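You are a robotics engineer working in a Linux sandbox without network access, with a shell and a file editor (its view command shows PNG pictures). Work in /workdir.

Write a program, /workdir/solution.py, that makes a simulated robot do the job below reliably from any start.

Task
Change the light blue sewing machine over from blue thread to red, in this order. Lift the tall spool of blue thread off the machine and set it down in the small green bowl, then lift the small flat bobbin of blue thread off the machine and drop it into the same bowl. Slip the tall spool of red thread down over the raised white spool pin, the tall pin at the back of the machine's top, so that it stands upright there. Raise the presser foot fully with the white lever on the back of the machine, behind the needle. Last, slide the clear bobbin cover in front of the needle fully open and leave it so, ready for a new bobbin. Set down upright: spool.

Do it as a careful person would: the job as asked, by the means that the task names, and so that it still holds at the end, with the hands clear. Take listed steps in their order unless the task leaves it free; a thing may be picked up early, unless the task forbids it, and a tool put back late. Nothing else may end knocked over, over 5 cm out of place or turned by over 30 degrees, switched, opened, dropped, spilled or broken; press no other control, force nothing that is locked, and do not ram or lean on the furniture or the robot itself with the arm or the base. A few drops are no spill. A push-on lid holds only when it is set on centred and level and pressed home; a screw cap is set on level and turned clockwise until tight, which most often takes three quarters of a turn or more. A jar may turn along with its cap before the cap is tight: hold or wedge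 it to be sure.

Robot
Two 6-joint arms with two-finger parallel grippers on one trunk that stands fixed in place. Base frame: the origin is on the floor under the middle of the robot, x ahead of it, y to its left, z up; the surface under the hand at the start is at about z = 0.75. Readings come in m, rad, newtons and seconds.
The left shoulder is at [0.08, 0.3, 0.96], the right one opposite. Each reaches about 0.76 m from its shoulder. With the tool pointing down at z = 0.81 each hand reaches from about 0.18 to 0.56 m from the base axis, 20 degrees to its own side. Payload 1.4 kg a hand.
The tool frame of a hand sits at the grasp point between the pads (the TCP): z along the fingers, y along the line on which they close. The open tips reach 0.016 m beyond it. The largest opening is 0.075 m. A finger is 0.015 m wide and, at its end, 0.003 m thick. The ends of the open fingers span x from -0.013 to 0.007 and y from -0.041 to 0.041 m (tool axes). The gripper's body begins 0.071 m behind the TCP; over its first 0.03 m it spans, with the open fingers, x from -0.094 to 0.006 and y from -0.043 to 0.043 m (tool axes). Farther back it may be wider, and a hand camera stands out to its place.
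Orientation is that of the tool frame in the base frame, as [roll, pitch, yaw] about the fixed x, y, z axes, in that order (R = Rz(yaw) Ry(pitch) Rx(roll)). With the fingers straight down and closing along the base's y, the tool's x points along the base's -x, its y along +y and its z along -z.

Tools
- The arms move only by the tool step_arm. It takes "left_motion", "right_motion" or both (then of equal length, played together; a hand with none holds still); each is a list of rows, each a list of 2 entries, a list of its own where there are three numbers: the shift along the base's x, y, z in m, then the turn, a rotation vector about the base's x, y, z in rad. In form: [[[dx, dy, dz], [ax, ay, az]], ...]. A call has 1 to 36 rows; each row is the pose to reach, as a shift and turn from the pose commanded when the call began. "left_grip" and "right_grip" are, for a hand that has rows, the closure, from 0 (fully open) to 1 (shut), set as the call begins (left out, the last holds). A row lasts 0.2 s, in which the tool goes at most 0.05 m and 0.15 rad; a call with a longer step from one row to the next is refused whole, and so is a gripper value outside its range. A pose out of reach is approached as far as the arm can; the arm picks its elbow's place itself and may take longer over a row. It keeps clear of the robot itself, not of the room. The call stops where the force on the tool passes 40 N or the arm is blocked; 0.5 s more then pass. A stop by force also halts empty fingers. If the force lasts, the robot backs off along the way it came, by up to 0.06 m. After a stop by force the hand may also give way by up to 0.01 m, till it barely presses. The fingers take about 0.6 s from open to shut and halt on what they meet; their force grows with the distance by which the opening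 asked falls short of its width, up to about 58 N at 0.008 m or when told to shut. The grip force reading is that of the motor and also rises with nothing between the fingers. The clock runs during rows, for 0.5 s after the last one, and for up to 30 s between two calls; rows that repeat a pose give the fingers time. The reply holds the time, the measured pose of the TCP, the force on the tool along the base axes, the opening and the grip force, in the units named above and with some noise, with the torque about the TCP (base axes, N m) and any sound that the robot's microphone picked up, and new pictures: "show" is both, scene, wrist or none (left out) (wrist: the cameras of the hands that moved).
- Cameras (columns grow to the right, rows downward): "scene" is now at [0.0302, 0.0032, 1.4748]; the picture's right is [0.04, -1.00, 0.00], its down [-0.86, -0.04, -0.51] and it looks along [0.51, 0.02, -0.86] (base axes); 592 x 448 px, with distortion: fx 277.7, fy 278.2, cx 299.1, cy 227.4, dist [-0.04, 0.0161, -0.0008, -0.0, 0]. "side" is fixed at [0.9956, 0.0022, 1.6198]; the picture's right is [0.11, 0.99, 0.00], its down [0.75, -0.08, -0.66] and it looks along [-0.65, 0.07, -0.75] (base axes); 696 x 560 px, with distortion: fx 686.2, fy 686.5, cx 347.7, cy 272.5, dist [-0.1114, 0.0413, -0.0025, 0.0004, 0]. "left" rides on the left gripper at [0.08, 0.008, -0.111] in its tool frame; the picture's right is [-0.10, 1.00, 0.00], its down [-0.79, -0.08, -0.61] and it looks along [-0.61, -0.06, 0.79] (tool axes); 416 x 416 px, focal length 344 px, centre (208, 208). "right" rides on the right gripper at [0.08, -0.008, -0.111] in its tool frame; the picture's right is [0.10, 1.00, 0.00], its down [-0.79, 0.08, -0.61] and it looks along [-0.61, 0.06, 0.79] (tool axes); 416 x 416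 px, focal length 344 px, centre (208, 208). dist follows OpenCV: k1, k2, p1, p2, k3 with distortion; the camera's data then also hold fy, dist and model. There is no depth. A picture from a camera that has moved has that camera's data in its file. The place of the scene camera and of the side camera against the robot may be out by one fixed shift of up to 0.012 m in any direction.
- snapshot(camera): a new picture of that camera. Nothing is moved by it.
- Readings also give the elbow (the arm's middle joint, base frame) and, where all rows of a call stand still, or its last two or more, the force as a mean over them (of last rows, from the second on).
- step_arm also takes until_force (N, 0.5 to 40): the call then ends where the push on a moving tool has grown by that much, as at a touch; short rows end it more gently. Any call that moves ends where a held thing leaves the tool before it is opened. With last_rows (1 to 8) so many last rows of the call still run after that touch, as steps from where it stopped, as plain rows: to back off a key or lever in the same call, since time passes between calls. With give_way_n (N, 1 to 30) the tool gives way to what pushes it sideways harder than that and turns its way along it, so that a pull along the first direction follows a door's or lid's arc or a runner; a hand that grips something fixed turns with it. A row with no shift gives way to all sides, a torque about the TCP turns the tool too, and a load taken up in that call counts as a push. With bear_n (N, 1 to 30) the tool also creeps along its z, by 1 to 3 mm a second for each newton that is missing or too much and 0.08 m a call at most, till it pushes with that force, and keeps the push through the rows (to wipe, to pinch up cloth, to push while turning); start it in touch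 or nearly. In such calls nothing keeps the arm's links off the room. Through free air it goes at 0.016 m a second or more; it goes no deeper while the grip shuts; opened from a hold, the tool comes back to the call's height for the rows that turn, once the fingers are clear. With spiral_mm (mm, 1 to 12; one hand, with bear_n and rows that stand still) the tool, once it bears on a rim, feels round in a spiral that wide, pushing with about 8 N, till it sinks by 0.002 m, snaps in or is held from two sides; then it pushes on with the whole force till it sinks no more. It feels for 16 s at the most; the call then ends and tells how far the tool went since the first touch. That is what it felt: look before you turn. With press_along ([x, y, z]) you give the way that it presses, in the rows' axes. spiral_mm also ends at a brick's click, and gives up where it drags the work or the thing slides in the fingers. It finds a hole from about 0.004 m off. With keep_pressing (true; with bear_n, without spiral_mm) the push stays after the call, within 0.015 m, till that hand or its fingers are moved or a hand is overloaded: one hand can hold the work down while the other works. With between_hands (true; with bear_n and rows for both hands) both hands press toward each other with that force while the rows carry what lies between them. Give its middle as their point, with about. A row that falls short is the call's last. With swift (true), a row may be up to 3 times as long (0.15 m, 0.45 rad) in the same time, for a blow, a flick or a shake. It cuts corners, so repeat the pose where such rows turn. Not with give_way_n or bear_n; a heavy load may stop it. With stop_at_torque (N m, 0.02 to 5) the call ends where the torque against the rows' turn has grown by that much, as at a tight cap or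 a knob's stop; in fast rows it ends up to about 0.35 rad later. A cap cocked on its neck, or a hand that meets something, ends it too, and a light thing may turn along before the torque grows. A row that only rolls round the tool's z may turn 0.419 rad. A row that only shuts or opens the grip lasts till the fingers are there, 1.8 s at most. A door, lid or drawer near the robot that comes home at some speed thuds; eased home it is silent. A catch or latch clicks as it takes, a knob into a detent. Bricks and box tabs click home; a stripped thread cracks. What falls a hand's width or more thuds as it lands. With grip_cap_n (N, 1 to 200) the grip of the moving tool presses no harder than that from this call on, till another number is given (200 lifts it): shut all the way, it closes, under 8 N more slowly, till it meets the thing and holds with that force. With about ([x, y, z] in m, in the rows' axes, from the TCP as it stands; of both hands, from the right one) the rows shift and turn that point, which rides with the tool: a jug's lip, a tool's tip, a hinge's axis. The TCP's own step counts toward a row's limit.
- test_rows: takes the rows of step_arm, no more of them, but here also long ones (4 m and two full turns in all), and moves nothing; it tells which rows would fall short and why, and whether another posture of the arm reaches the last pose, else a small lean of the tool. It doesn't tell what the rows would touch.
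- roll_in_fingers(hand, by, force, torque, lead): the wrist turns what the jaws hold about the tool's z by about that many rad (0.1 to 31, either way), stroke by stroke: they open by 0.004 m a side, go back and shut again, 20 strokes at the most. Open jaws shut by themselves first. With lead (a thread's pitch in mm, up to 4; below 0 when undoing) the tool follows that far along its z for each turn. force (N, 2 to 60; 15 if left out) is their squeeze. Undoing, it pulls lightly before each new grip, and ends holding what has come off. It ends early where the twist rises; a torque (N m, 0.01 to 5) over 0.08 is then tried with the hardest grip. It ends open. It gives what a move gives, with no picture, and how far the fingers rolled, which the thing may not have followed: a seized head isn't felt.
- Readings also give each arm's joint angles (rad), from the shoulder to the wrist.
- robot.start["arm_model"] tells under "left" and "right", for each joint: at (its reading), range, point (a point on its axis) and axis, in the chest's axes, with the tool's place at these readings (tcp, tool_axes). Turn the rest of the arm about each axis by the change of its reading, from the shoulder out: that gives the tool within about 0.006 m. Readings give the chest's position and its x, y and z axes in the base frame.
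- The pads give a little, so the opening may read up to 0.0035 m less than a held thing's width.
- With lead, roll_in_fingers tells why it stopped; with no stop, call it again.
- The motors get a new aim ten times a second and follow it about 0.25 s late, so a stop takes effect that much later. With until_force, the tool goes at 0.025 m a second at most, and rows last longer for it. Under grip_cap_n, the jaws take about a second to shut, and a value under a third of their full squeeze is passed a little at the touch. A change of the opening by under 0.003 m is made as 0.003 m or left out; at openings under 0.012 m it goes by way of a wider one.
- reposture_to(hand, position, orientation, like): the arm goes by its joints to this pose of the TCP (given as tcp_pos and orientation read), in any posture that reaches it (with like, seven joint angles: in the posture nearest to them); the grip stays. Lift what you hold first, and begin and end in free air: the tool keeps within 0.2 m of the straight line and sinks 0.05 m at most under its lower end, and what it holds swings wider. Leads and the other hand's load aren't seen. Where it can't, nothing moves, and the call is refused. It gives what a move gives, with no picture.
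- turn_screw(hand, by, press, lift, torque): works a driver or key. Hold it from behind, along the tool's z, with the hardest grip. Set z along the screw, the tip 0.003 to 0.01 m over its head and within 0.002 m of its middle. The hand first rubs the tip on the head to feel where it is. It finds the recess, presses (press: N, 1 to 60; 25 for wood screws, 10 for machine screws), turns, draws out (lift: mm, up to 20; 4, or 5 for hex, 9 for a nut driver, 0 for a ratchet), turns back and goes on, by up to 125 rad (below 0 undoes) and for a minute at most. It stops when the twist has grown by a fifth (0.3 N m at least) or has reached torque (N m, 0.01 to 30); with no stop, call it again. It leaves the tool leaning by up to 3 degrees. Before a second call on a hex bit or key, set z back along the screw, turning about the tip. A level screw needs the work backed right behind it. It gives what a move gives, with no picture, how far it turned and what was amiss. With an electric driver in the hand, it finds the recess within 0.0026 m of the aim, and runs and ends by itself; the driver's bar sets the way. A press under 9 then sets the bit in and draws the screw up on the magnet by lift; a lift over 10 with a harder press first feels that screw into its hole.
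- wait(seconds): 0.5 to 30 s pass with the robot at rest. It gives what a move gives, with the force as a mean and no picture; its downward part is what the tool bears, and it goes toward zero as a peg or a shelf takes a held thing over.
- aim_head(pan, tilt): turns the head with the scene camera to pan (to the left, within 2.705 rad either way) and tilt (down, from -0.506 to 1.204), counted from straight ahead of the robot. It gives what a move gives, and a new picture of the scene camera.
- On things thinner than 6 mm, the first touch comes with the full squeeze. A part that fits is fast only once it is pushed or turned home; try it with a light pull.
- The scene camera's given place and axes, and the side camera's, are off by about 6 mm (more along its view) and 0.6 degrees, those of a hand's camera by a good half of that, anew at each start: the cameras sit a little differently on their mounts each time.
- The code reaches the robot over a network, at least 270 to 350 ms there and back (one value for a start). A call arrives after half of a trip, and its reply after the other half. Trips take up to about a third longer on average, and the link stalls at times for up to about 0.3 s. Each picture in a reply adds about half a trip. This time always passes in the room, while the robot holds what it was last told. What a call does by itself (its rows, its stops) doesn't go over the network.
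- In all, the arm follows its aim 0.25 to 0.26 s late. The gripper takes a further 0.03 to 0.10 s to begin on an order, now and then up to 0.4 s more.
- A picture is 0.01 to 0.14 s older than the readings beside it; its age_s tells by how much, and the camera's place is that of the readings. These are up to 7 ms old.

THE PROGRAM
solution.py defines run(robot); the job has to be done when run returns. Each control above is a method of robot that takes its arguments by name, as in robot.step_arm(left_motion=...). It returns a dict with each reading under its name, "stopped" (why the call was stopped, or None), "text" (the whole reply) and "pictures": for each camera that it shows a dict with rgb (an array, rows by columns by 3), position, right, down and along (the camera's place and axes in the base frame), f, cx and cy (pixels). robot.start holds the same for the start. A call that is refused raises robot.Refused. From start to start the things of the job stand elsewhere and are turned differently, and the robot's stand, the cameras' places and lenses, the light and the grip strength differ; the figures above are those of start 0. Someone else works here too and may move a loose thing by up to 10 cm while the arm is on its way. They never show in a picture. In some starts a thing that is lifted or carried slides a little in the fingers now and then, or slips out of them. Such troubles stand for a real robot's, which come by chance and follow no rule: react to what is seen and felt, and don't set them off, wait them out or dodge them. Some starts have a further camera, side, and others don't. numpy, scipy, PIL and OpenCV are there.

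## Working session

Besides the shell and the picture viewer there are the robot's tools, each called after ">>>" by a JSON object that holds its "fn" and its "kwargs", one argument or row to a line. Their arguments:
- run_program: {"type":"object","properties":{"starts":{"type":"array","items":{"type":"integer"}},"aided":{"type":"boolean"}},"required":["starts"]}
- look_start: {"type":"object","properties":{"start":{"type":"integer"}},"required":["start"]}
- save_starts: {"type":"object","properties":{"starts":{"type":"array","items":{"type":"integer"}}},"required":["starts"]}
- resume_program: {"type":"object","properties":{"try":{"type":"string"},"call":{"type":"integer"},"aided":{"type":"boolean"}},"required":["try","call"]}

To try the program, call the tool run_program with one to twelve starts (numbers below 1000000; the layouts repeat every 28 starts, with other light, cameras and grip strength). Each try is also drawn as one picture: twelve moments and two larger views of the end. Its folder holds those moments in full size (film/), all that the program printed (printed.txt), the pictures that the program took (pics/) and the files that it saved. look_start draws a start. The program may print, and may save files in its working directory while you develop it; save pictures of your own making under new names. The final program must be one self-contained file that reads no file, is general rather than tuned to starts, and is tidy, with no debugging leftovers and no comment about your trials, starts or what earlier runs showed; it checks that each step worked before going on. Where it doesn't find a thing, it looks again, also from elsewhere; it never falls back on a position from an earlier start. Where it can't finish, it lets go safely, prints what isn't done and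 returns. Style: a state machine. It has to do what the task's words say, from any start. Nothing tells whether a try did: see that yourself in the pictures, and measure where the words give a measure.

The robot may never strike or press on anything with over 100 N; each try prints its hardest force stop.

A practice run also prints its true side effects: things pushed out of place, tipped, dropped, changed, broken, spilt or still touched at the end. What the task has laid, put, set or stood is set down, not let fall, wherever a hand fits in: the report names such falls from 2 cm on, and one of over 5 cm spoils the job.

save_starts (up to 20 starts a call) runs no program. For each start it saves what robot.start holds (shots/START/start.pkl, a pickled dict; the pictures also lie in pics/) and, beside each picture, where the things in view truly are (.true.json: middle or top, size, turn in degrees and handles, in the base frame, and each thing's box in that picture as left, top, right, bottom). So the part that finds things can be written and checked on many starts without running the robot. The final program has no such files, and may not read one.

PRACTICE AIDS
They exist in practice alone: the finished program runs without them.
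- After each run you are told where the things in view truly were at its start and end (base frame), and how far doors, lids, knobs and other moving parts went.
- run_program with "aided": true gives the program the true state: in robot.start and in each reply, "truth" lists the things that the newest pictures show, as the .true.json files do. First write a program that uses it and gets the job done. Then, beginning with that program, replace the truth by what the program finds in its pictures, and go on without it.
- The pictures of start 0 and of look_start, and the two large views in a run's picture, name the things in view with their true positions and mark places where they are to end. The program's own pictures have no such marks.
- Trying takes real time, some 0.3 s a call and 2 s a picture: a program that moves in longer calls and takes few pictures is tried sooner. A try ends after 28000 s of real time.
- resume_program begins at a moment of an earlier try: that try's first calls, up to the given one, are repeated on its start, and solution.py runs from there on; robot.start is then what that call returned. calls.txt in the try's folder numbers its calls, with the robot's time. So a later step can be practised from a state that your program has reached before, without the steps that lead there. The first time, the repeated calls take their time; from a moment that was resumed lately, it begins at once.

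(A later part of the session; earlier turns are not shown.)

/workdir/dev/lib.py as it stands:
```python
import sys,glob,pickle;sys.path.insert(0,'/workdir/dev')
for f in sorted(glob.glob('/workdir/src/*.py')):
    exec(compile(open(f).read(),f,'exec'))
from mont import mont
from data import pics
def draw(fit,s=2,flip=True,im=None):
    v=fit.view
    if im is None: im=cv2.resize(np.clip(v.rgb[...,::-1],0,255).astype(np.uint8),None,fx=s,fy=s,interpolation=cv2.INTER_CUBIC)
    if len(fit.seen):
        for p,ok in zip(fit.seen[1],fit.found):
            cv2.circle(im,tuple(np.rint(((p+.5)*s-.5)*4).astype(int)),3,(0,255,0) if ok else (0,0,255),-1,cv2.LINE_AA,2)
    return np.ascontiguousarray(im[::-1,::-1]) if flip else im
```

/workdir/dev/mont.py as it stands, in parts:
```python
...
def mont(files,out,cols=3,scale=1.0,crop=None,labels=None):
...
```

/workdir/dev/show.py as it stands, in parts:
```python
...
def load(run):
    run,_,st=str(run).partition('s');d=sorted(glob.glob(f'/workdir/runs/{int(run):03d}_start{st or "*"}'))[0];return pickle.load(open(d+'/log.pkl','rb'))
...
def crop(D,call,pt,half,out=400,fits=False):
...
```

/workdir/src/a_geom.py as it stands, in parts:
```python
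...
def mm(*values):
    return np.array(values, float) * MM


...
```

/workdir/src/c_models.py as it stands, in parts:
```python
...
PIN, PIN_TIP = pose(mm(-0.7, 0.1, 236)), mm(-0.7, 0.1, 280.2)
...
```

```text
truly, at the end (base frame, m): thread spool middle [0.441, 0.102, 0.779], turned 44.0 degrees; small bowl middle [0.439, 0.103, 0.773], turned -45.0 degrees; wound bobbin middle [0.584, 0.434, 0.996], turned 45.0 degrees; thread spool middle [0.494, 0.574, 0.772], turned 68.0 degrees; spool pin seat top [0.554, 0.436, 0.986], turned 45.0 degrees; presser foot lever middle [0.419, 0.361, 0.885], turned to -0.0 degrees (shut 0.0, open 55.0); bobbin cover middle [0.491, 0.291, 0.816], slid to 0.0 (shut 0.0, open 0.034); spool pin middle [0.554, 0.436, 1.01], slid to 0.032 (shut 0.0, open 0.032); winder spindle middle [0.584, 0.434, 0.995], turned to 0.0 degrees (shut 0.0, open 360.0); stitch dial middle [0.561, 0.321, 0.947], turned to 40.0 degrees (shut 0.0, open 280.0); tension dial middle [0.51, 0.292, 0.954], turned to 80.0 degrees (shut 0.0, open 160.0); handwheel middle [0.624, 0.464, 0.94], turned to 0.0 degrees (shut 0.0, open 360.0); sewing machine middle [0.521, 0.36, 0.875], turned 45.0 degrees; presser foot middle [0.451, 0.327, 0.843], slid to -0.0 (shut 0.0, open 0.008); reverse lever middle [0.614, 0.384, 0.851], slid to -0.0 (shut 0.0, open 0.012); power switch middle [0.639, 0.44, 0.853], slid to -0.0 (shut 0.0, open 0.01)
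truly, parts that move: presser foot lever turns from 0 (shut) to 55 (open) degrees: -0 at the start, -0 to -0 on the way, -0 at the end; bobbin cover slides from 0 (shut) to 34 (open) mm: 0 at the start, 0 to 0 on the way, 0 at the end; presser foot slides from 0 (shut) to 8 (open) mm: -0 at the start, -0 to -0 on the way, -0 at the end; tension dial turns from 0 (shut) to 160 (open) degrees: 80 at the start, 80 to 80 on the way, 80 at the end; stitch dial turns from 0 (shut) to 280 (open) degrees: 40 at the start, 40 to 40 on the way, 40 at the end; accessory drawer slides from 0 (shut) to 60 (open) mm: 0 at the start, 0 to 0 on the way, 0 at the end; reverse lever slides from 0 (shut) to 12 (open) mm: -0 at the start, -0 to -0 on the way, -0 at the end; winder spindle turns from 0 (shut) to 360 (open) degrees: -0 at the start, -0 to -0 on the way, 0 at the end
GRASP: no hand can take the blue bobbin where it is
GRASP: no hand can take the blue bobbin where it is
GRASP: no hand can take the blue bobbin where it is
GRASP: no hand can take the blue bobbin where it is
GRASP: no hand can take the blue bobbin where it is
GRASP: no hand can take the blue bobbin where it is
GRASP: no hand can take the blue bobbin where it is
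GRASP: no hand can take the blue bobbin where it is
DEV STOP

start 80: the program ran to its end; ended at 610 s after 207 calls; force stops 0; side effects: none; picture: runs/032_start80/film.png
truly, at the start (base frame, m): thread spool middle [0.65, 0.017, 1.008], turned 0.0 degrees; small bowl middle [0.341, 0.034, 0.773], turned 130.0 degrees; wound bobbin middle [0.67, -0.006, 0.996], turned 0.0 degrees; thread spool middle [0.665, 0.105, 0.772], turned -6.0 degrees; spool pin seat top [0.65, 0.017, 0.986], turned 0.0 degrees; presser foot lever middle [0.501, 0.059, 0.885], turned to -0.0 degrees (shut 0.0, open 55.0); bobbin cover middle [0.503, -0.041, 0.816], slid to 0.0 (shut 0.0, open 0.034); empty bobbin middle [0.545, -0.3, 0.756], turned 0.0 degrees; wound bobbin middle [0.535, -0.18, 0.756], turned 0.0 degrees; dotted cotton patch middle [0.602, -0.436, 0.751], its own corners [[0.539, -0.524, 0.751], [0.667, -0.518, 0.751], [0.662, -0.351, 0.751], [0.535, -0.358, 0.752]], 100% lying open; stitch dial middle [0.574, -0.07, 0.947], turned to 40.0 degrees (shut 0.0, open 280.0); presser foot middle [0.5, 0.012, 0.843], slid to -0.0 (shut 0.0, open 0.008); thread spool middle [0.725, -0.29, 0.772], turned 0.0 degrees; sewing machine middle [0.573, -0.013, 0.875], turned 0.0 degrees; accessory drawer middle [0.615, -0.035, 0.767], slid to 0.0 (shut 0.0, open 0.06); button middle [0.6, -0.61, 0.752], turned 160.0 degrees
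truly, at the end (base frame, m): thread spool middle [0.341, 0.034, 0.779], turned 9.0 degrees; small bowl middle [0.341, 0.034, 0.773], turned 130.0 degrees; wound bobbin middle [0.34, 0.01, 0.766], turned 51.0 degrees; thread spool middle [0.649, 0.017, 1.008], turned 9.0 degrees; spool pin seat top [0.65, 0.017, 0.986], turned 0.0 degrees; presser foot lever middle [0.501, 0.06, 0.913], turned to 54.9 degrees (shut 0.0, open 55.0); bobbin cover middle [0.503, -0.075, 0.816], slid to 0.034 (shut 0.0, open 0.034); tension dial middle [0.517, -0.055, 0.954], turned to 80.0 degrees (shut 0.0, open 160.0); stitch dial middle [0.574, -0.07, 0.947], turned to 40.0 degrees (shut 0.0, open 280.0); empty bobbin middle [0.545, -0.3, 0.756], turned 0.0 degrees; wound bobbin middle [0.535, -0.18, 0.756], turned 0.0 degrees; needle bar middle [0.502, -0.001, 0.873], slid to 0.0002 (shut 0.0, open 0.022); presser foot middle [0.5, 0.012, 0.851], slid to 0.0078 (shut 0.0, open 0.008)
truly, parts that move: presser foot lever turns from 0 (shut) to 55 (open) degrees: -0 at the start, -0 to 55 on the way, 54.9 at the end; bobbin cover slides from 0 (shut) to 34 (open) mm: 0 at the start, 0 to 34 on the way, 34 at the end; stitch dial turns from 0 (shut) to 280 (open) degrees: 40 at the start, 40 to 40 on the way, 40 at the end; presser foot slides from 0 (shut) to 8 (open) mm: -0 at the start, -0 to 7.8 on the way, 7.8 at the end; accessory drawer slides from 0 (shut) to 60 (open) mm: 0 at the start, 0 to 0 on the way, 0 at the end; winder spindle turns from 0 (shut) to 360 (open) degrees: -0 at the start, -0.3 to -0 on the way, -0.2 at the end; handwheel turns from 0 (shut) to 360 (open) degrees: -0 at the start, -0 to -0 on the way, 0 at the end; power switch slides from 0 (shut)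 to 10 (open) mm: -0 at the start, -0 to -0 on the way, -0 at the end

start 81: the program ran to its end; ended at 514 s after 185 calls; force stops 0; side effects: none; picture: runs/032_start81/film.png
truly, at the start (base frame, m): thread spool middle [0.65, -0.083, 1.008], turned 0.0 degrees; small bowl middle [0.362, -0.246, 0.773], turned 85.0 degrees; wound bobbin middle [0.67, -0.106, 0.996], turned 0.0 degrees; thread spool middle [0.679, 0.021, 0.772], turned -10.0 degrees; spool pin seat top [0.65, -0.083, 0.986], turned 0.0 degrees; presser foot lever middle [0.501, -0.041, 0.885], turned to -0.0 degrees (shut 0.0, open 55.0); bobbin cover middle [0.503, -0.141, 0.816], slid to 0.0 (shut 0.0, open 0.034); wound bobbin middle [0.535, -0.28, 0.756], turned 0.0 degrees; stitch dial middle [0.574, -0.17, 0.947], turned to 40.0 degrees (shut 0.0, open 280.0); presser foot middle [0.5, -0.088, 0.843], slid to -0.0 (shut 0.0, open 0.008); sewing machine middle [0.573, -0.113, 0.875], turned 0.0 degrees; dotted cotton patch middle [0.602, -0.536, 0.751], its own corners [[0.539, -0.624, 0.751], [0.667, -0.618, 0.751], [0.662, -0.451, 0.751], [0.535, -0.458, 0.752]], 100% lying open; thread spool middle [0.725, -0.39, 0.772], turned 0.0 degrees; handwheel middle [0.72, -0.113, 0.94], turned to -0.0 degrees (shut 0.0, open 360.0); power plug middle [0.72, -0.093, 0.802], turned 90.0 degrees; pedal tread middle [0.791, -0.267, 0.772], turned to -0.0 degrees (shut 0.0, open 7.0)
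truly, at the end (base frame, m): thread spool middle [0.366, -0.249, 0.779], turned -61.0 degrees; small bowl middle [0.362, -0.246, 0.773], turned 85.0 degrees; wound bobbin middle [0.349, -0.265, 0.768], turned -72.0 degrees; thread spool middle [0.649, -0.083, 1.008], turned -61.0 degrees; spool pin seat top [0.65, -0.083, 0.986], turned 0.0 degrees; presser foot lever middle [0.501, -0.04, 0.913], turned to 54.9 degrees (shut 0.0, open 55.0); bobbin cover middle [0.503, -0.175, 0.816], slid to 0.034 (shut 0.0, open 0.034); tension dial middle [0.517, -0.155, 0.954], turned to 80.0 degrees (shut 0.0, open 160.0); stitch dial middle [0.574, -0.17, 0.947], turned to 40.0 degrees (shut 0.0, open 280.0); needle bar middle [0.502, -0.101, 0.873], slid to 0.0002 (shut 0.0, open 0.022); presser foot middle [0.5, -0.088, 0.851], slid to 0.0078 (shut 0.0, open 0.008); wound bobbin middle [0.535, -0.28, 0.756], turned 0.0 degrees; sewing machine middle [0.573, -0.114, 0.875], turned 0.0 degrees; empty bobbin middle [0.545, -0.4, 0.756], turned 0.0 degrees; reverse lever middle [0.655, -0.163, 0.851], slid to -0.0 (shut 0.0, open 0.012)
truly, parts that move: presser foot lever turns from 0 (shut) to 55 (open) degrees: -0 at the start, -0 to 55 on the way, 54.9 at the end; bobbin cover slides from 0 (shut) to 34 (open) mm: 0 at the start, 0 to 34 on the way, 34 at the end; stitch dial turns from 0 (shut) to 280 (open) degrees: 40 at the start, 40 to 40 on the way, 40 at the end; presser foot slides from 0 (shut) to 8 (open) mm: -0 at the start, -0 to 7.8 on the way, 7.8 at the end; handwheel turns from 0 (shut) to 360 (open) degrees: -0 at the start, -0 to -0 on the way, -0 at the end; pedal tread turns from 0 (shut) to 7 (open) degrees: -0 at the start, -0 to -0 on the way,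 -0 at the end; tension dial turns from 0 (shut) to 160 (open) degrees: 80 at the start, 80 to 80 on the way, 80 at the end; reverse lever slides from 0 (shut) to 12 (open) mm: -0 at the start, -0 to -0 on the way, -0 at the end

start 82: the program ran to its end; ended at 551 s after 188 calls; force stops 0; side effects: none; picture: runs/032_start82/film.png
truly, at the start (base frame, m): thread spool middle [0.65, -0.083, 1.008], turned 0.0 degrees; small bowl middle [0.316, -0.128, 0.773], turned -114.0 degrees; wound bobbin middle [0.67, -0.106, 0.996], turned 0.0 degrees; thread spool middle [0.673, 0.024, 0.772], turned 31.0 degrees; spool pin seat top [0.65, -0.083, 0.986], turned 0.0 degrees; presser foot lever middle [0.501, -0.041, 0.885], turned to -0.0 degrees (shut 0.0, open 55.0); bobbin cover middle [0.503, -0.141, 0.816], slid to 0.0 (shut 0.0, open 0.034); wound bobbin middle [0.535, -0.28, 0.756], turned 0.0 degrees; tension dial middle [0.517, -0.154, 0.954], turned to 80.0 degrees (shut 0.0, open 160.0); empty bobbin middle [0.545, -0.4, 0.756], turned 0.0 degrees; stitch dial middle [0.574, -0.17, 0.947], turned to 40.0 degrees (shut 0.0, open 280.0); presser foot middle [0.5, -0.088, 0.843], slid to -0.0 (shut 0.0, open 0.008); sewing machine middle [0.573, -0.113, 0.875], turned 0.0 degrees; reverse lever middle [0.655, -0.163, 0.851], slid to -0.0 (shut 0.0, open 0.012); accessory drawer middle [0.615, -0.135, 0.767], slid to 0.0 (shut 0.0, open 0.06); dotted cotton patch middle [0.602, -0.536, 0.751], its own corners [[0.539, -0.624, 0.751], [0.667, -0.618, 0.751], [0.662, -0.451, 0.751], [0.535, -0.458, 0.752]], 100% lying open
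truly, at the end (base frame, m): thread spool middle [0.315, -0.13, 0.779], turned 68.0 degrees; small bowl middle [0.316, -0.128, 0.773], turned -114.0 degrees; wound bobbin middle [0.316, -0.15, 0.767], turned 1.0 degrees; thread spool middle [0.65, -0.083, 1.008], turned 41.0 degrees; spool pin seat top [0.65, -0.083, 0.986], turned 0.0 degrees; presser foot lever middle [0.501, -0.04, 0.913], turned to 54.9 degrees (shut 0.0, open 55.0); bobbin cover middle [0.503, -0.174, 0.816], slid to 0.0328 (shut 0.0, open 0.034); tension dial middle [0.517, -0.155, 0.954], turned to 80.0 degrees (shut 0.0, open 160.0); stitch dial middle [0.574, -0.17, 0.947], turned to 40.0 degrees (shut 0.0, open 280.0); needle bar middle [0.502, -0.101, 0.873], slid to 0.0003 (shut 0.0, open 0.022); presser foot middle [0.5, -0.088, 0.851], slid to 0.0078 (shut 0.0, open 0.008); wound bobbin middle [0.535, -0.28, 0.756], turned 0.0 degrees; sewing machine middle [0.573, -0.114, 0.875], turned 0.0 degrees; empty bobbin middle [0.545, -0.4, 0.756], turned 0.0 degrees; spool pin middle [0.65, -0.083, 1.01], slid to 0.032 (shut 0.0, open 0.032); winder spindle middle [0.67, -0.106, 0.995], turned to -0.6 degrees (shut 0.0, open 360.0)
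truly, parts that move: presser foot lever turns from 0 (shut) to 55 (open) degrees: -0 at the start, -0 to 55 on the way, 54.9 at the end; bobbin cover slides from 0 (shut) to 34 (open) mm: 0 at the start, 0 to 32.8 on the way, 32.8 at the end; tension dial turns from 0 (shut) to 160 (open) degrees: 80 at the start, 80 to 80 on the way, 80 at the end; stitch dial turns from 0 (shut) to 280 (open) degrees: 40 at the start, 40 to 40 on the way, 40 at the end; presser foot slides from 0 (shut) to 8 (open) mm: -0 at the start, -0 to 7.8 on the way, 7.8 at the end; reverse lever slides from 0 (shut) to 12 (open) mm: -0 at the start, -0 to -0 on the way, -0 at the end; accessory drawer slides from 0 (shut) to 60 (open) mm: 0 at the start, 0 to 0 on the way, 0 at the end; spool pin slides from 0 (shut) to 32 (open) mm: 32 at the start, 32 to 32 on the way, 32 at the end
GRASP: the red spool is not where it was

start 83: the program ran to its end; ended at 621 s after 219 calls; force stops 0; side effects: none; picture: runs/032_start83/film.png
truly, at the start (base frame, m): thread spool middle [0.7, 0.017, 1.008], turned 0.0 degrees; small bowl middle [0.363, -0.027, 0.773], turned 137.0 degrees; wound bobbin middle [0.72, -0.006, 0.996], turned 0.0 degrees; thread spool middle [0.753, 0.088, 0.772], turned -93.0 degrees; spool pin seat top [0.7, 0.017, 0.986], turned 0.0 degrees; presser foot lever middle [0.551, 0.059, 0.885], turned to -0.0 degrees (shut 0.0, open 55.0); bobbin cover middle [0.553, -0.041, 0.816], slid to 0.0 (shut 0.0, open 0.034); empty bobbin middle [0.595, -0.3, 0.756], turned 0.0 degrees; wound bobbin middle [0.585, -0.18, 0.756], turned 0.0 degrees; dotted cotton patch middle [0.652, -0.436, 0.751], its own corners [[0.589, -0.524, 0.751],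 [0.717, -0.518, 0.751], [0.712, -0.351, 0.751], [0.585, -0.358, 0.752]], 100% lying open; stitch dial middle [0.624, -0.07, 0.947], turned to 40.0 degrees (shut 0.0, open 280.0); presser foot middle [0.55, 0.012, 0.843], slid to -0.0 (shut 0.0, open 0.008); sewing machine middle [0.623, -0.013, 0.875], turned 0.0 degrees; reverse lever middle [0.705, -0.063, 0.851], slid to -0.0 (shut 0.0, open 0.012); thread spool middle [0.775, -0.29, 0.772], turned 0.0 degrees; button middle [0.65, -0.61, 0.752], turned 160.0 degrees
truly, at the end (base frame, m): thread spool middle [0.364, -0.026, 0.779], turned 34.0 degrees; small bowl middle [0.363, -0.027, 0.773], turned 137.0 degrees; wound bobbin middle [0.339, -0.027, 0.766], turned -51.0 degrees; thread spool middle [0.699, 0.017, 1.008], turned -128.0 degrees; spool pin seat top [0.7, 0.017, 0.986], turned 0.0 degrees; presser foot lever middle [0.551, 0.06, 0.913], turned to 54.9 degrees (shut 0.0, open 55.0); bobbin cover middle [0.553, -0.075, 0.816], slid to 0.034 (shut 0.0, open 0.034); tension dial middle [0.567, -0.055, 0.954], turned to 80.0 degrees (shut 0.0, open 160.0); stitch dial middle [0.624, -0.07, 0.947], turned to 40.0 degrees (shut 0.0, open 280.0); empty bobbin middle [0.595, -0.3, 0.756], turned 0.0 degrees; needle bar middle [0.552, -0.001, 0.873], slid to 0.0003 (shut 0.0, open 0.022); wound bobbin middle [0.585, -0.18, 0.756], turned 0.0 degrees; presser foot middle [0.55, 0.012, 0.851], slid to 0.0078 (shut 0.0, open 0.008)
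truly, parts that move: presser foot lever turns from 0 (shut) to 55 (open) degrees: -0 at the start, -0 to 55 on the way, 54.9 at the end; bobbin cover slides from 0 (shut) to 34 (open) mm: 0 at the start, 0 to 34 on the way, 34 at the end; stitch dial turns from 0 (shut) to 280 (open) degrees: 40 at the start, 40 to 40 on the way, 40 at the end; presser foot slides from 0 (shut) to 8 (open) mm: -0 at the start, -0 to 7.8 on the way, 7.8 at the end; reverse lever slides from 0 (shut) to 12 (open) mm: -0 at the start, -0 to -0 on the way, -0 at the end; winder spindle turns from 0 (shut) to 360 (open) degrees: -0 at the start, -0.4 to -0 on the way, -0.4 at the end; handwheel turns from 0 (shut) to 360 (open) degrees: -0 at the start, -0 to -0 on the way, 0 at the end; tension dial turns from 0 (shut) to 160 (open) degrees: 80 at the start, 80 to 80 on the way, 80 at the end

start 84: the program ran to its end; ended at 568 s after 239 calls; force stops 0; side effects: spool pin was changed; picture: runs/032_start84/film.png
truly, at the start (base frame, m): thread spool middle [0.6, 0.117, 1.008], turned 0.0 degrees; small bowl middle [0.316, -0.1, 0.773], turned 160.0 degrees; wound bobbin middle [0.62, 0.094, 0.996], turned 0.0 degrees; thread spool middle [0.625, 0.23, 0.772], turned -126.0 degrees; spool pin seat top [0.6, 0.117, 0.986], turned 0.0 degrees; presser foot lever middle [0.451, 0.159, 0.885], turned to -0.0 degrees (shut 0.0, open 55.0); bobbin cover middle [0.453, 0.059, 0.816], slid to 0.0 (shut 0.0, open 0.034); empty bobbin middle [0.495, -0.2, 0.756], turned 0.0 degrees; presser foot middle [0.45, 0.112, 0.843], slid to -0.0 (shut 0.0, open 0.008); dotted cotton patch middle [0.552, -0.336, 0.751], its own corners [[0.489, -0.424, 0.751], [0.617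, -0.418, 0.751], [0.612, -0.251, 0.751], [0.485, -0.258, 0.752]], 100% lying open; sewing machine middle [0.523, 0.087, 0.875], turned 0.0 degrees; wound bobbin middle [0.485, -0.08, 0.756], turned 0.0 degrees; button middle [0.55, -0.51, 0.752], turned 160.0 degrees; stitch dial middle [0.524, 0.03, 0.947], turned to 40.0 degrees (shut 0.0, open 280.0); accessory drawer middle [0.565, 0.065, 0.767], slid to 0.0 (shut 0.0, open 0.06); thread spool middle [0.675, -0.19, 0.772], turned 0.0 degrees
truly, at the end (base frame, m): thread spool middle [0.317, -0.104, 0.779], turned -68.0 degrees; small bowl middle [0.316, -0.1, 0.773], turned 160.0 degrees; wound bobbin middle [0.315, -0.129, 0.767], turned 47.0 degrees; thread spool middle [0.601, 0.117, 1.008], turned -143.0 degrees; spool pin seat top [0.6, 0.117, 0.986], turned 0.0 degrees; presser foot lever middle [0.451, 0.16, 0.913], turned to 54.9 degrees (shut 0.0, open 55.0); bobbin cover middle [0.453, 0.025, 0.816], slid to 0.034 (shut 0.0, open 0.034); needle bar middle [0.452, 0.099, 0.873], slid to 0.0003 (shut 0.0, open 0.022); presser foot middle [0.45, 0.112, 0.851], slid to 0.0078 (shut 0.0, open 0.008); sewing machine middle [0.523, 0.086, 0.875], turned 0.0 degrees; stitch dial middle [0.524, 0.03, 0.947], turned to 40.0 degrees (shut 0.0, open 280.0); empty bobbin middle [0.495, -0.2, 0.756], turned 0.0 degrees; winder spindle middle [0.62, 0.094, 0.995], turned to -0.5 degrees (shut 0.0, open 360.0); dotted cotton patch middle [0.552, -0.336, 0.751], its own corners [[0.489, -0.424, 0.751], [0.617, -0.418, 0.751], [0.612, -0.251, 0.751], [0.485, -0.258, 0.752]], 100% lying open; wound bobbin middle [0.485, -0.08, 0.756], turned 0.0 degrees
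truly, parts that move: presser foot lever turns from 0 (shut) to 55 (open) degrees: -0 at the start, -0 to 55 on the way, 54.9 at the end; bobbin cover slides from 0 (shut) to 34 (open) mm: 0 at the start, 0 to 34 on the way, 34 at the end; presser foot slides from 0 (shut) to 8 (open) mm: -0 at the start, -0 to 7.8 on the way, 7.8 at the end; stitch dial turns from 0 (shut) to 280 (open) degrees: 40 at the start, 40 to 40 on the way, 40 at the end; accessory drawer slides from 0 (shut) to 60 (open) mm: 0 at the start, 0 to 0 on the way, 0 at the end; winder spindle turns from 0 (shut) to 360 (open) degrees: -0 at the start, -0.5 to -0 on the way, -0.5 at the end; handwheel turns from 0 (shut) to 360 (open) degrees: -0 at the start, -0 to -0 on the way, 0 at the end; power switch slides from 0 (shut) to 10 (open) mm: -0 at the start, -0 to -0 on the way, -0 at the end
AIM_AT_PIN: the other hand's camera does not make out the spool
SLIP_ON_PIN: the spool does not get down on the pin
AIM_AT_PIN: the spool does not show in the fingers

start 85: the program ran to its end; ended at 533 s after 198 calls; force stops 0; side effects: none; picture: runs/032_start85/film.png
truly, at the start (base frame, m): thread spool middle [0.65, -0.033, 1.008], turned 0.0 degrees; small bowl middle [0.299, -0.136, 0.773], turned -130.0 degrees; wound bobbin middle [0.67, -0.056, 0.996], turned 0.0 degrees; thread spool middle [0.673, 0.086, 0.772], turned -74.0 degrees; spool pin seat top [0.65, -0.033, 0.986], turned 0.0 degrees; presser foot lever middle [0.501, 0.009, 0.885], turned to -0.0 degrees (shut 0.0, open 55.0); bobbin cover middle [0.503, -0.091, 0.816], slid to 0.0 (shut 0.0, open 0.034); wound bobbin middle [0.535, -0.23, 0.756], turned 0.0 degrees; empty bobbin middle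 [0.545, -0.35, 0.756], turned 0.0 degrees; stitch dial middle [0.574, -0.12, 0.947], turned to 40.0 degrees (shut 0.0, open 280.0); presser foot middle [0.5, -0.038, 0.843], slid to -0.0 (shut 0.0, open 0.008); dotted cotton patch middle [0.602, -0.486, 0.751], its own corners [[0.539, -0.574, 0.751], [0.667, -0.568, 0.751], [0.662, -0.401, 0.751], [0.535, -0.408, 0.752]], 100% lying open; sewing machine middle [0.573, -0.063, 0.875], turned 0.0 degrees; thread spool middle [0.725, -0.34, 0.772], turned 0.0 degrees; power switch middle [0.713, -0.091, 0.853], slid to -0.0 (shut 0.0, open 0.01); winder spindle middle [0.67, -0.056, 0.995], turned to -0.0 degrees (shut 0.0, open 360.0)
truly, at the end (base frame, m): thread spool middle [0.297, -0.131, 0.779], turned 50.0 degrees; small bowl middle [0.299, -0.136, 0.773], turned -130.0 degrees; wound bobbin middle [0.299, -0.154, 0.763], turned 40.0 degrees; thread spool middle [0.649, -0.032, 1.008], turned -87.0 degrees; spool pin seat top [0.65, -0.033, 0.986], turned 0.0 degrees; presser foot lever middle [0.501, 0.01, 0.913], turned to 54.9 degrees (shut 0.0, open 55.0); bobbin cover middle [0.503, -0.124, 0.816], slid to 0.0329 (shut 0.0, open 0.034); tension dial middle [0.517, -0.105, 0.954], turned to 80.0 degrees (shut 0.0, open 160.0); stitch dial middle [0.574, -0.12, 0.947], turned to 40.0 degrees (shut 0.0, open 280.0); needle bar middle [0.502, -0.051, 0.873], slid to 0.0002 (shut 0.0, open 0.022); wound bobbin middle [0.535, -0.23, 0.756], turned 0.0 degrees; presser foot middle [0.5, -0.038, 0.851], slid to 0.0078 (shut 0.0, open 0.008); empty bobbin middle [0.545, -0.35, 0.756], turned 0.0 degrees; sewing machine middle [0.573, -0.064, 0.875], turned 0.0 degrees
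truly, parts that move: presser foot lever turns from 0 (shut) to 55 (open) degrees: -0 at the start, -0 to 55 on the way, 54.9 at the end; bobbin cover slides from 0 (shut) to 34 (open) mm: 0 at the start, 0 to 32.9 on the way, 32.9 at the end; stitch dial turns from 0 (shut) to 280 (open) degrees: 40 at the start, 40 to 40 on the way, 40 at the end; presser foot slides from 0 (shut) to 8 (open) mm: -0 at the start, -0 to 7.8 on the way, 7.8 at the end; power switch slides from 0 (shut) to 10 (open) mm: -0 at the start, -0 to -0 on the way, -0 at the end; winder spindle turns from 0 (shut) to 360 (open) degrees: -0 at the start, -0.8 to -0 on the way, -0.8 at the end; handwheel turns from 0 (shut) to 360 (open) degrees: -0 at the start, -0 to -0 on the way, -0 at the end; tension dial turns from 0 (shut) to 160 (open) degrees: 80 at the start, 80 to 80 on the way, 80 at the end

start 86: the program ran to its end; ended at 560 s after 196 calls; force stops 0; side effects: none; picture: runs/032_start86/film.png
truly, at the start (base frame, m): thread spool middle [0.65, -0.033, 1.008], turned 0.0 degrees; small bowl middle [0.287, -0.056, 0.773], turned 80.0 degrees; wound bobbin middle [0.67, -0.056, 0.996], turned 0.0 degrees; thread spool middle [0.713, 0.112, 0.772], turned 7.0 degrees; spool pin seat top [0.65, -0.033, 0.986], turned 0.0 degrees; presser foot lever middle [0.501, 0.009, 0.885], turned to -0.0 degrees (shut 0.0, open 55.0); bobbin cover middle [0.503, -0.091, 0.816], slid to 0.0 (shut 0.0, open 0.034); empty bobbin middle [0.545, -0.35, 0.756], turned 0.0 degrees; wound bobbin middle [0.535, -0.23, 0.756], turned 0.0 degrees; stitch dial middle [0.574, -0.12, 0.947], turned to 40.0 degrees (shut 0.0, open 280.0); presser foot middle [0.5, -0.038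, 0.843], slid to -0.0 (shut 0.0, open 0.008); dotted cotton patch middle [0.602, -0.486, 0.751], its own corners [[0.539, -0.574, 0.751], [0.667, -0.568, 0.751], [0.662, -0.401, 0.751], [0.535, -0.408, 0.752]], 100% lying open; sewing machine middle [0.573, -0.063, 0.875], turned 0.0 degrees; thread spool middle [0.725, -0.34, 0.772], turned 0.0 degrees; power switch middle [0.713, -0.091, 0.853], slid to -0.0 (shut 0.0, open 0.01); winder spindle middle [0.67, -0.056, 0.995], turned to -0.0 degrees (shut 0.0, open 360.0)
truly, at the end (base frame, m): thread spool middle [0.286, -0.062, 0.779], turned 60.0 degrees; small bowl middle [0.287, -0.056, 0.773], turned 80.0 degrees; wound bobbin middle [0.284, -0.08, 0.767], turned -8.0 degrees; thread spool middle [0.65, -0.032, 1.008], turned -18.0 degrees; spool pin seat top [0.65, -0.033, 0.986], turned 0.0 degrees; presser foot lever middle [0.501, 0.01, 0.913], turned to 54.9 degrees (shut 0.0, open 55.0); bobbin cover middle [0.503, -0.124, 0.816], slid to 0.0333 (shut 0.0, open 0.034); tension dial middle [0.517, -0.105, 0.954], turned to 80.0 degrees (shut 0.0, open 160.0); stitch dial middle [0.574, -0.12, 0.947], turned to 40.0 degrees (shut 0.0, open 280.0); needle bar middle [0.502, -0.051, 0.873], slid to 0.0002 (shut 0.0, open 0.022); wound bobbin middle [0.535, -0.23, 0.756], turned 0.0 degrees; presser foot middle [0.5, -0.038, 0.851], slid to 0.0078 (shut 0.0, open 0.008); empty bobbin middle [0.545, -0.35, 0.756], turned 0.0 degrees; sewing machine middle [0.573, -0.064, 0.875], turned 0.0 degrees
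truly, parts that move: presser foot lever turns from 0 (shut) to 55 (open) degrees: -0 at the start, -0 to 55 on the way, 54.9 at the end; bobbin cover slides from 0 (shut) to 34 (open) mm: 0 at the start, 0 to 33.3 on the way, 33.3 at the end; stitch dial turns from 0 (shut) to 280 (open) degrees: 40 at the start, 40 to 40 on the way, 40 at the end; presser foot slides from 0 (shut) to 8 (open) mm: -0 at the start, -0 to 7.8 on the way, 7.8 at the end; power switch slides from 0 (shut) to 10 (open) mm: -0 at the start, -0 to -0 on the way, -0 at the end; winder spindle turns from 0 (shut) to 360 (open) degrees: -0 at the start, -2.3 to -0 on the way, -2.3 at the end; handwheel turns from 0 (shut) to 360 (open) degrees: -0 at the start, -0 to -0 on the way, -0 at the end; tension dial turns from 0 (shut) to 160 (open) degrees: 80 at the start, 80 to 80 on the way, 80 at the end

start 87: the program ran to its end; ended at 658 s after 223 calls; force stops 0; side effects: none; picture: runs/032_start87/film.png
truly, at the start (base frame, m): thread spool middle [0.65, -0.083, 1.008], turned 0.0 degrees; small bowl middle [0.29, -0.19, 0.773], turned 158.0 degrees; wound bobbin middle [0.67, -0.106, 0.996], turned 0.0 degrees; thread spool middle [0.674, -0.029, 0.772], turned 148.0 degrees; spool pin seat top [0.65, -0.083, 0.986], turned 0.0 degrees; presser foot lever middle [0.501, -0.041, 0.885], turned to -0.0 degrees (shut 0.0, open 55.0); bobbin cover middle [0.503, -0.141, 0.816], slid to 0.0 (shut 0.0, open 0.034); wound bobbin middle [0.535, -0.28, 0.756], turned 0.0 degrees; stitch dial middle [0.574, -0.17, 0.947], turned to 40.0 degrees (shut 0.0, open 280.0); presser foot middle [0.5, -0.088, 0.843], slid to -0.0 (shut 0.0, open 0.008); sewing machine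 middle [0.573, -0.113, 0.875], turned 0.0 degrees; accessory drawer middle [0.615, -0.135, 0.767], slid to 0.0 (shut 0.0, open 0.06); dotted cotton patch middle [0.602, -0.536, 0.751], its own corners [[0.539, -0.624, 0.751], [0.667, -0.618, 0.751], [0.662, -0.451, 0.751], [0.535, -0.458, 0.752]], 100% lying open; winder spindle middle [0.67, -0.106, 0.995], turned to -0.0 degrees (shut 0.0, open 360.0); power switch middle [0.713, -0.141, 0.853], slid to -0.0 (shut 0.0, open 0.01); thread spool middle [0.725, -0.39, 0.772], turned 0.0 degrees
truly, at the end (base frame, m): thread spool middle [0.287, -0.188, 0.779], turned 66.0 degrees; small bowl middle [0.29, -0.19, 0.773], turned 158.0 degrees; wound bobbin middle [0.299, -0.205, 0.767], turned -164.0 degrees; thread spool middle [0.649, -0.082, 1.008], turned 129.0 degrees; spool pin seat top [0.65, -0.083, 0.986], turned 0.0 degrees; presser foot lever middle [0.501, -0.04, 0.913], turned to 54.9 degrees (shut 0.0, open 55.0); bobbin cover middle [0.503, -0.175, 0.816], slid to 0.034 (shut 0.0, open 0.034); tension dial middle [0.517, -0.155, 0.954], turned to 80.0 degrees (shut 0.0, open 160.0); stitch dial middle [0.574, -0.17, 0.947], turned to 40.0 degrees (shut 0.0, open 280.0); needle bar middle [0.502, -0.101, 0.873], slid to 0.0002 (shut 0.0, open 0.022); presser foot middle [0.5, -0.088, 0.851], slid to 0.0078 (shut 0.0, open 0.008); wound bobbin middle [0.535, -0.28, 0.756], turned 0.0 degrees; sewing machine middle [0.573, -0.114, 0.875], turned 0.0 degrees; empty bobbin middle [0.545, -0.4, 0.756], turned 0.0 degrees; winder spindle middle [0.67, -0.106, 0.995], turned to -0.1 degrees (shut 0.0, open 360.0)
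truly, parts that move: presser foot lever turns from 0 (shut) to 55 (open) degrees: -0 at the start, -0 to 55 on the way, 54.9 at the end; bobbin cover slides from 0 (shut) to 34 (open) mm: 0 at the start, 0 to 34 on the way, 34 at the end; stitch dial turns from 0 (shut) to 280 (open) degrees: 40 at the start, 40 to 40 on the way, 40 at the end; presser foot slides from 0 (shut) to 8 (open) mm: -0 at the start, -0 to 7.8 on the way, 7.8 at the end; accessory drawer slides from 0 (shut) to 60 (open) mm: 0 at the start, 0 to 0 on the way, 0 at the end; winder spindle turns from 0 (shut) to 360 (open) degrees: -0 at the start, -0.4 to -0 on the way, -0.1 at the end; power switch slides from 0 (shut) to 10 (open) mm: -0 at the start, -0 to -0 on the way, -0 at the end; handwheel turns from 0 (shut) to 360 (open) degrees: -0 at the start, -0 to -0 on the way, 0 at the end
```

```bash
cd /workdir && grep -v "glide\|look " runs/032_start84/out.txt | sed -n '/AIM_AT_PIN/,/RAISE_FOOT/p' | cut -c1-215 | sed 's/fits.*\] \[(/ [(/' | head -90; grep offsets runs/032_start60/out.txt runs/032_start84/out.txt
```

```text
== AIM_AT_PIN #97 t=392
    hold True 55 0.80 [-0.4 -0.1  0.  -0.1  0.3 -0. ]
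    => offset [-1.9 -1.1 15. ] miss [ 0.3 -1.9] kin [-2.5  0.9 14.8] lean 0.3  [('spool pin', 0.032)]
    hold True 53 0.77 [-0. -0. -0. -0.  0. -0.]
    => offset [-1.1  1.9 15.6] miss [1.3 1.1] kin [-1.9  3.2 15.3] lean 0.1  [('spool pin', 0.032)]
    hold True 55 0.81 [-0.2  0.  -0.   0.   0.3  0. ]
    => offset [-2.6  2.1 22.1] miss [1.  0.9] kin [-4.   2.1 21.8] lean 0.2  [('spool pin', 0.032)]
    hold True 56 0.78 [ 3.2  0.7 -1.6  0.4 -4.8  0. ]
    => offset [-6.8  3.7 12.4] miss [-5.1  3.1] kin [-1.3  2.3  9.9] lean 4.4  [('spool pin', 0.032)]
    hold True 57 0.79 [-0.1  0.1 -0.1  0.   0.5 -0. ]
    => offset [-4.2  2.8 21.7] miss [-0.9  1.6] kin [ 0.9  0.4 19. ] lean 0.1  [('spool pin', 0.032)]
    hold True 58 0.83 [-0.4  0.   0.   0.   0.7  0. ]
    => offset [-3.   3.3  8.7] miss [-1.8  2.9] kin [1.8 0.7 5. ] lean 1.4  [('spool pin', 0.032)]
    hold True 59 0.84 [ 0.3  0.  -0.   0.  -0.5  0. ]
    => offset [-2.2  0.5 15.9] miss [ 0.1 -0.4] kin [ 2.3 -1.4 13.4] lean 0.5  [('spool pin', 0.032)]
    hold True 40 0.56 [-6.7 -0.2  0.9 -0.1  7.8 -0. ]
    => offset [-3.   0.1  7.3] miss [-2.1 -0.3] kin [-2.8  0.2  5.5] lean 8.3  [('spool pin', 0.032)]
    hold True 47 0.65 [-0.5 -0.  -0.2 -0.   2.5 -0. ]
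    => offset [-5.5  1.6 16.4] miss [-3.1  0.8] kin [-5.1  1.7 14.5] lean 2.9  [('spool pin', 0.0311)]
    hold True 52 0.71 [ 0.4  0.   0.2  0.  -2.2  0. ]
    => offset [-3.7 -0.4 17.3] miss [-1.1 -1.3] kin [-2.9  0.6 15.9] lean 2.4  [('spool pin', 0.0311)]
    hold True 50 0.68 [-0.5  0.  -0.2 -0.   2.3 -0. ]
AIM_AT_PIN: the other hand's camera does not make out the spool
== RECOVER #134 t=545
== CARRY #134 t=545
    hold True 49 0.66 [ 1.   0.   0.4 -0.  -2.4  0. ]
== AIM_AT_PIN #135 t=551
    hold True 54 0.76 [-0.3  0.  -0.1  0.  -0.5  0. ]
    => offset [-3.1  1.1 18. ] miss [-0.3  0.1] kin [-2.2  1.4 17. ] lean 0.6  [('spool pin', 0.0311)]
    hold True 56 0.76 [-0.7  0.  -0.2  0.   1.5 -0. ]
    => offset [-1.7  0.6  5.2] miss [-1.1  0.3] kin [-1.1  0.9  4.1] lean 2.3  [('spool pin', 0.0311)]
    hold True 56 0.77 [ 0.   0.  -0.  -0.   0.2 -0. ]
    => offset [-2.8 -0.3 13.7] miss [-0.8 -1. ] kin [-1.6  1.3 12.6] lean 0.5  [('spool pin', 0.0311)]
    hold True 59 0.82 [ 0.2 -0.   0.  -0.  -0.4 -0. ]
    => offset [-3.   0.3 18. ] miss [-0.3 -0.7] kin [-2.2  0.7 17. ] lean 0.4  [('spool pin', 0.0311)]
    hold True 54 0.76 [ 0.3  0.   0.1  0.  -1.   0. ]
    => offset [-2.8  0.2 16.7] miss [-0.3 -0.6] kin [-1.7  1.7 15.5] lean 0.8  [('spool pin', 0.0311)]
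    hold True 56 0.76 [-0.5  0.  -0.2 -0.   1.3 -0. ]
    => offset [-1.3 -0.2  6.2] miss [-0.5 -0.5] kin [-0.3  1.2  4.9] lean 1.5  [('spool pin', 0.0311)]
== SLIP_ON_PIN #157 t=632
    hold True 53 0.73 [ 0.5  0.   0.2  0.  -1.3  0. ]
    => offset [ 0.3 -0.8 -1.2] miss [ 0.2 -0.7] kin [ 1.6  0.5 -3.5] lean 0.9  [('spool pin', 0.0298)]
SLIP_ON_PIN: the spool does not get down on the pin
== RECOVER #170 t=680
== CARRY #171 t=684
    hold True 53 0.76 [-0.7 -0.   0.1 -0.   0.6 -0. ]
== AIM_AT_PIN #172 t=687
    hold True 43 0.60 [-0.1  0.  -0.  -0.   0.8 -0. ]
    => offset [-3.6  0.6 15.4] miss [-1.4 -0.3] kin [-2.6  0.2 13.9] lean 0.9  [('spool pin', -0.0)]
    hold False 43 0.60 [0. 0. 0. 0. 0. 0.]
AIM_AT_PIN: the spool does not show in the fingers
== RECOVER #182 t=724
== CARRY #182 t=724
    hold True 45 0.62 [ 0.1  0.   0.   0.  -0.1  0. ]
== AIM_AT_PIN #183 t=728
    hold True 50 0.68 [-0.3  0.  -0.   0.  -0.6  0. ]
    => offset [-2.5  0.2 15.8] miss [-0.1 -0.6] kin [-2.5  0.3 14.8] lean 0.6  [('spool pin', -0.0)]
    hold True 55 0.75 [-0.6 -0.  -0.2 -0.   1.7 -0. ]
    => offset [-1.1  0.2  6.6] miss [-0.2 -0.1] kin [-2.   0.6  5.1] lean 2.1  [('spool pin', -0.0)]
== SLIP_ON_PIN #193 t=762
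    hold True 49 0.68 [ 0.6  0.   0.2 -0.  -1.6  0. ]
    => offset [ 0.3 -0.7 -5.2] miss [-0.3 -0.5] kin [ 0.1 -0.6 -5.7] lean 1.8  [('spool pin', -0.0)]
  #202 gap 44.3
== FIND #203 t=789
  #207 gap 75.0
    recognise red spool 52 0.90 [  0.1   0.8 236.1] guess [ -0.7   0.1 236. ] 
Done: slip the red spool over the spool pin.
== RAISE_FOOT #208 t=798
runs/032_start60/out.txt:  offsets right [ 0.1  0.2  0.  -0.9  0.5 -0.9]
runs/032_start60/out.txt:  offsets left [-0.   0.   0.1 -0.9 -0.9  4.9]
runs/032_start84/out.txt:  offsets right [ 0.2  0.1 -0.1 -1.8  1.7  3.2]
runs/032_start84/out.txt:  offsets left [-0.2  0.2 -0.1  0.3 -1.   2.1]
```

```bash
cd /workdir && sed -n '/== GRASP #[6-9]/,/== RECOVER #170/p' runs/032_start84/out.txt | cut -c1-250 | sed "s/\[('spool.*//" | tail -n +1 | grep -v "^    hold" | sed -n '1,200p' | awk 'NR>0' | tail -62; cd dev; python show.py 32s84 98:170 0.5
```

```text
== AIM_AT_PIN #97 t=392
  #103 l look 32 0.73 BAD moved [0. 0. 0. 0. 0. 0.] at [ -1.1   0.4 330.7] h-20 p35
  #104 r look 112 0.90 ok moved [-0.5 -0.4 -0.4  0.1  0.1 -0. ] at [ -43.9 -104.   303.7] h62 p29
    => offset [-1.9 -1.1 15. ] miss [ 0.3 -1.9] kin [-2.5  0.9 14.8] lean 0.3 fits ['36 0.84', '34 0.79', '49 0.94'] [[0.7, 1.5, 0.2], [-0.2, 0.1, -0.3]] 
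  #106 l look 30 0.70 BAD moved [0. 0. 0. 0. 0. 0.] at [ -0.5   2.8 331.3] h-20 p34
  #107 r look 112 0.90 ok moved [-0.  -0.1 -0.   0.  -0.  -0. ] at [ -43.8 -104.   303.7] h62 p29
    => offset [-1.1  1.9 15.6] miss [1.3 1.1] kin [-1.9  3.2 15.3] lean 0.1 fits ['41 0.95', '19 0.46', '49 0.92'] [[0.5, 0.7, 0.2], [-0.2, 0.1, -0.2]] 
  #109 l look 21 0.70 BAD moved [0. 0. 0. 0. 0. 0.] at [ -2.8   1.8 337.8] h-20 p34
  #110 r look 113 0.90 ok moved [ 0. -0. -0.  0.  0. -0.] at [ -43.8 -104.   303.9] h62 p29
    => offset [-2.6  2.1 22.1] miss [1.  0.9] kin [-4.   2.1 21.8] lean 0.2 fits ['39 0.95', '17 0.49', '50 0.93'] [[-0.3, -0.5, -0.0], [-0.3, 0.1, -0.2]] 
  #112 l look 35 0.76 BAD moved [0. 0. 0. 0. 0. 0.] at [ -3.    2.2 327.6] h-20 p34
  #113 r look 114 0.91 ok moved [ 0. -0. -0.  0. -0. -0.] at [ -43.8 -104.   303.9] h62 p29
    => offset [-6.8  3.7 12.4] miss [-5.1  3.1] kin [-1.3  2.3  9.9] lean 4.4 fits ['32 0.67', '21 0.44', '49 0.92'] [[0.4, 0.9, -0.9], [-0.2, 0.1, -0.2]] 
  #115 l look 33 0.80 BAD moved [0. 0. 0. 0. 0. 0.] at [  1.7  -0.3 336.7] h-20 p38
  #116 r look 113 0.90 ok moved [ 0. -0. -0.  0.  0. -0.] at [ -43.7 -104.   304. ] h62 p29
    => offset [-4.2  2.8 21.7] miss [-0.9  1.6] kin [ 0.9  0.4 19. ] lean 0.1 fits ['19 0.59', '11 0.31', '49 0.92'] [[-0.0, -0.1, -0.0], [-0.2, 0.1, -0.2]] 
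  #118 l look 40 0.77 ok moved [-0.3  0.2 -0.2  0.1  0.  -0.1] at [  3.4  -0.5 322.6] h-20 p39
  #119 r look 112 0.91 ok moved [-0. -0. -0.  0.  0. -0.] at [ -43.7 -104.1  304.2] h62 p29
    => offset [-3.   3.3  8.7] miss [-1.8  2.9] kin [1.8 0.7 5. ] lean 1.4 fits ['30 0.56', '12 0.20', '47 0.90'] [[-0.2, -0.4, 0.9], [-0.1, 0.1, -0.1]] 
  #121 l look 35 0.76 BAD moved [0. 0. 0. 0. 0. 0.] at [  2.7  -2.2 331.1] h-20 p38
  #122 r look 109 0.90 ok moved [ 0. -0. -0.  0.  0. -0.] at [ -43.7 -104.1  304.2] h62 p29
    => offset [-2.2  0.5 15.9] miss [ 0.1 -0.4] kin [ 2.3 -1.4 13.4] lean 0.5 fits ['18 0.46', '8 0.20', '47 0.92'] [[0.0, 0.1, -0.2], [-0.2, 0.1, -0.1]] 
  #124 l look 36 0.75 BAD moved [0. 0. 0. 0. 0. 0.] at [  4.6  -2.9 322.1] h-20 p39
  #125 r look 109 0.91 ok moved [ 0. -0. -0.  0.  0. -0.] at [ -43.7 -104.1  304.3] h62 p29
    => offset [-3.   0.1  7.3] miss [-2.1 -0.3] kin [-2.8  0.2  5.5] lean 8.3 fits ['28 0.53', '10 0.19', '47 0.92'] [[0.1, 0.2, -0.6], [-0.2, 0.1, -0.1]] 
  #127 l look 23 0.79 BAD moved [0. 0. 0. 0. 0. 0.] at [ -2.    0.2 332.2] h-20 p31
  #128 r look 108 0.90 ok moved [ 0. -0. -0.  0. -0. -0.] at [ -43.7 -104.1  304.2] h62 p29
    => offset [-5.5  1.6 16.4] miss [-3.1  0.8] kin [-5.1  1.7 14.5] lean 2.9 fits ['22 0.51', '18 0.49', '48 0.94'] [[-0.4, 0.5, -0.6], [-0.2, 0.1, -0.1]] 
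  #130 l look 14 0.93 BAD moved [0. 0. 0. 0. 0. 0.] at [ -2.   -0.1 333.5] h-20 p27
  #131 r look 108 0.89 ok moved [ 0. -0. -0.  0.  0. -0.] at [ -43.6 -104.1  304.2] h62 p29
    => offset [-3.7 -0.4 17.3] miss [-1.1 -1.3] kin [-2.9  0.6 15.9] lean 2.4 fits ['26 0.60', '18 0.56', '50 0.96'] [[-0.0, 1.4, -0.9], [-0.2, 0.1, -0.1]] 
  #133 l look 11 0.92 BAD moved [0. 0. 0. 0. 0. 0.] at [ -1.2  -0.  337.2] h-20 p29
  #134 r look 109 0.90 ok moved [ 0. -0. -0.  0.  0. -0.] at [ -43.6 -104.1  304.3] h62 p29
AIM_AT_PIN: the other hand's camera does not make out the spool
== RECOVER #134 t=545
== CARRY #134 t=545
  #135 l look 11 0.92 BAD moved [0. 0. 0. 0. 0. 0.] at [ -1.2  -0.  337.2] h-20 p29
== AIM_AT_PIN #135 t=551
  #141 l look 17 0.89 BAD moved [0. 0. 0. 0. 0. 0.] at [ -0.1   0.2 334.5] h-20 p30
  #142 r look 109 0.96 ok moved [ 0.2 -0.7 -0.3 -0.1 -0.  -0. ] at [-105.9 -111.5  340.1] h42 p42
    => offset [-3.1  1.1 18. ] miss [-0.3  0.1] kin [-2.2  1.4 17. ] lean 0.6 fits ['25 0.83', '16 0.53', '35 0.78'] [[-0.2, 0.9, -0.7], [-0.0, 0.0, -0.2]] 
  #144 l look 35 0.76 BAD moved [0. 0. 0. 0. 0. 0.] at [  2.5  -0.8 321.7] h-20 p31
  #145 r look 107 0.96 ok moved [ 0.  -0.  -0.1  0.  -0.   0. ] at [-105.7 -111.4  340.3] h42 p42
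    => offset [-1.7  0.6  5.2] miss [-1.1  0.3] kin [-1.1  0.9  4.1] lean 2.3 fits ['18 0.67', '27 0.50', '37 0.86'] [[-0.2, 0.7, -1.1], [0.0, -0.0, -0.2]] 
  #147 l look 23 0.82 BAD moved [0. 0. 0. 0. 0. 0.] at [  0.8   0.  330.3] h-20 p29
  #148 r look 110 0.96 ok moved [ 0.   0.  -0.1  0.  -0.   0. ] at [-105.7 -111.4  340.5] h42 p42
    => offset [-2.8 -0.3 13.7] miss [-0.8 -1. ] kin [-1.6  1.3 12.6] lean 0.5 fits ['21 0.75', '23 0.61', '37 0.86'] [[0.3, 2.0, -1.1], [-0.0, 0.0, -0.2]] 
  #150 l look 16 1.00 BAD moved [0. 0. 0. 0. 0. 0.] at [ -0.3  -0.5 334.8] h-20 p29
  #151 r look 113 0.97 ok moved [ 0.  -0.  -0.1  0.  -0.   0. ] at [-105.6 -111.4  340.6] h42 p42
    => offset [-3.   0.3 18. ] miss [-0.3 -0.7] kin [-2.2  0.7 17. ] lean 0.4 fits ['22 0.81', '20 0.69', '38 0.86'] [[-0.3, 0.9, -0.8], [0.0, -0.0, -0.3]] 
  #153 l look 16 0.76 BAD moved [0. 0. 0. 0. 0. 0.] at [  0.3   0.5 333.1] h-20 p29
  #154 r look 108 0.96 ok moved [ 0.  0. -0.  0. -0.  0.] at [-105.6 -111.4  340.7] h42 p41
    => offset [-2.8  0.2 16.7] miss [-0.3 -0.6] kin [-1.7  1.7 15.5] lean 0.8 fits ['23 0.79', '19 0.59', '39 0.87'] [[-0.0, 1.9, -1.0], [0.0, -0.0, -0.3]] 
  #156 l look 31 0.69 BAD moved [0. 0. 0. 0. 0. 0.] at [  2.7  -0.4 322.6] h-20 p30
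  #157 r look 104 0.97 ok moved [ 0.  0. -0.  0. -0.  0.] at [-105.5 -111.4  340.8] h42 p41
    => offset [-1.3 -0.2  6.2] miss [-0.5 -0.5] kin [-0.3  1.2  4.9] lean 1.5 fits ['21 0.72', '26 0.50', '40 0.89'] [[0.1, 1.8, -1.1], [0.1, -0.1, -0.3]] 
== SLIP_ON_PIN #157 t=632
  #159 l look 35 0.70 BAD moved [0. 0. 0. 0. 0. 0.] at [  4.7  -1.1 314. ] h-20 p31
  #160 r look 103 0.95 ok moved [ 0.  0. -0.  0. -0.  0.] at [-105.4 -111.3  340.7] h42 p41
    => offset [ 0.3 -0.8 -1.2] miss [ 0.2 -0.7] kin [ 1.6  0.5 -3.5] lean 0.9 fits ['56 0.90', '32 0.47', '33 0.75'] [[0.6, 1.4, -3.0], [0.0, -0.0, -0.3]] 
SLIP_ON_PIN: the spool does not get down on the pin
== RECOVER #170 t=680
[103, 104, 106, 107, 109, 110, 112, 113, 115, 116, 118, 119, 121, 122, 124, 125, 127, 128, 130, 131, 133, 134, 135, 141, 142, 144, 145, 147, 148, 150, 151, 153, 154, 156, 157, 159, 160]
```

```bash
cd /workdir/dev && cat > /tmp/t.py <<'EOF'
from show import *
D=load('32s84')
cs=[109,112,115,124,127,133,156,159]
ims=[crop(D,c,PIN_TIP+mm(0,0,25),45,420,True) for c in cs]+[crop(D,c+1,PIN_TIP+mm(0,0,20),45,420,False) for c in cs]
mont(ims,'/tmp/m.png',4,1,labels=cs+[c+1 for c in cs])
EOF
python < /tmp/t.py; sed -n '/== GRASP/p;/gap/p' ../runs/032_start84/out.txt | tail -12
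```

```text
  #69 gap 19.4
  #76 gap 34.2
  #80 gap 74.2
== GRASP #86 t=343
  #89 gap 44.0
  #95 gap 25.0
  #202 gap 44.3
  #207 gap 75.0
  #209 gap 0.0
  #221 gap 75.0
  #224 gap 0.0
  #237 gap 74.9
```

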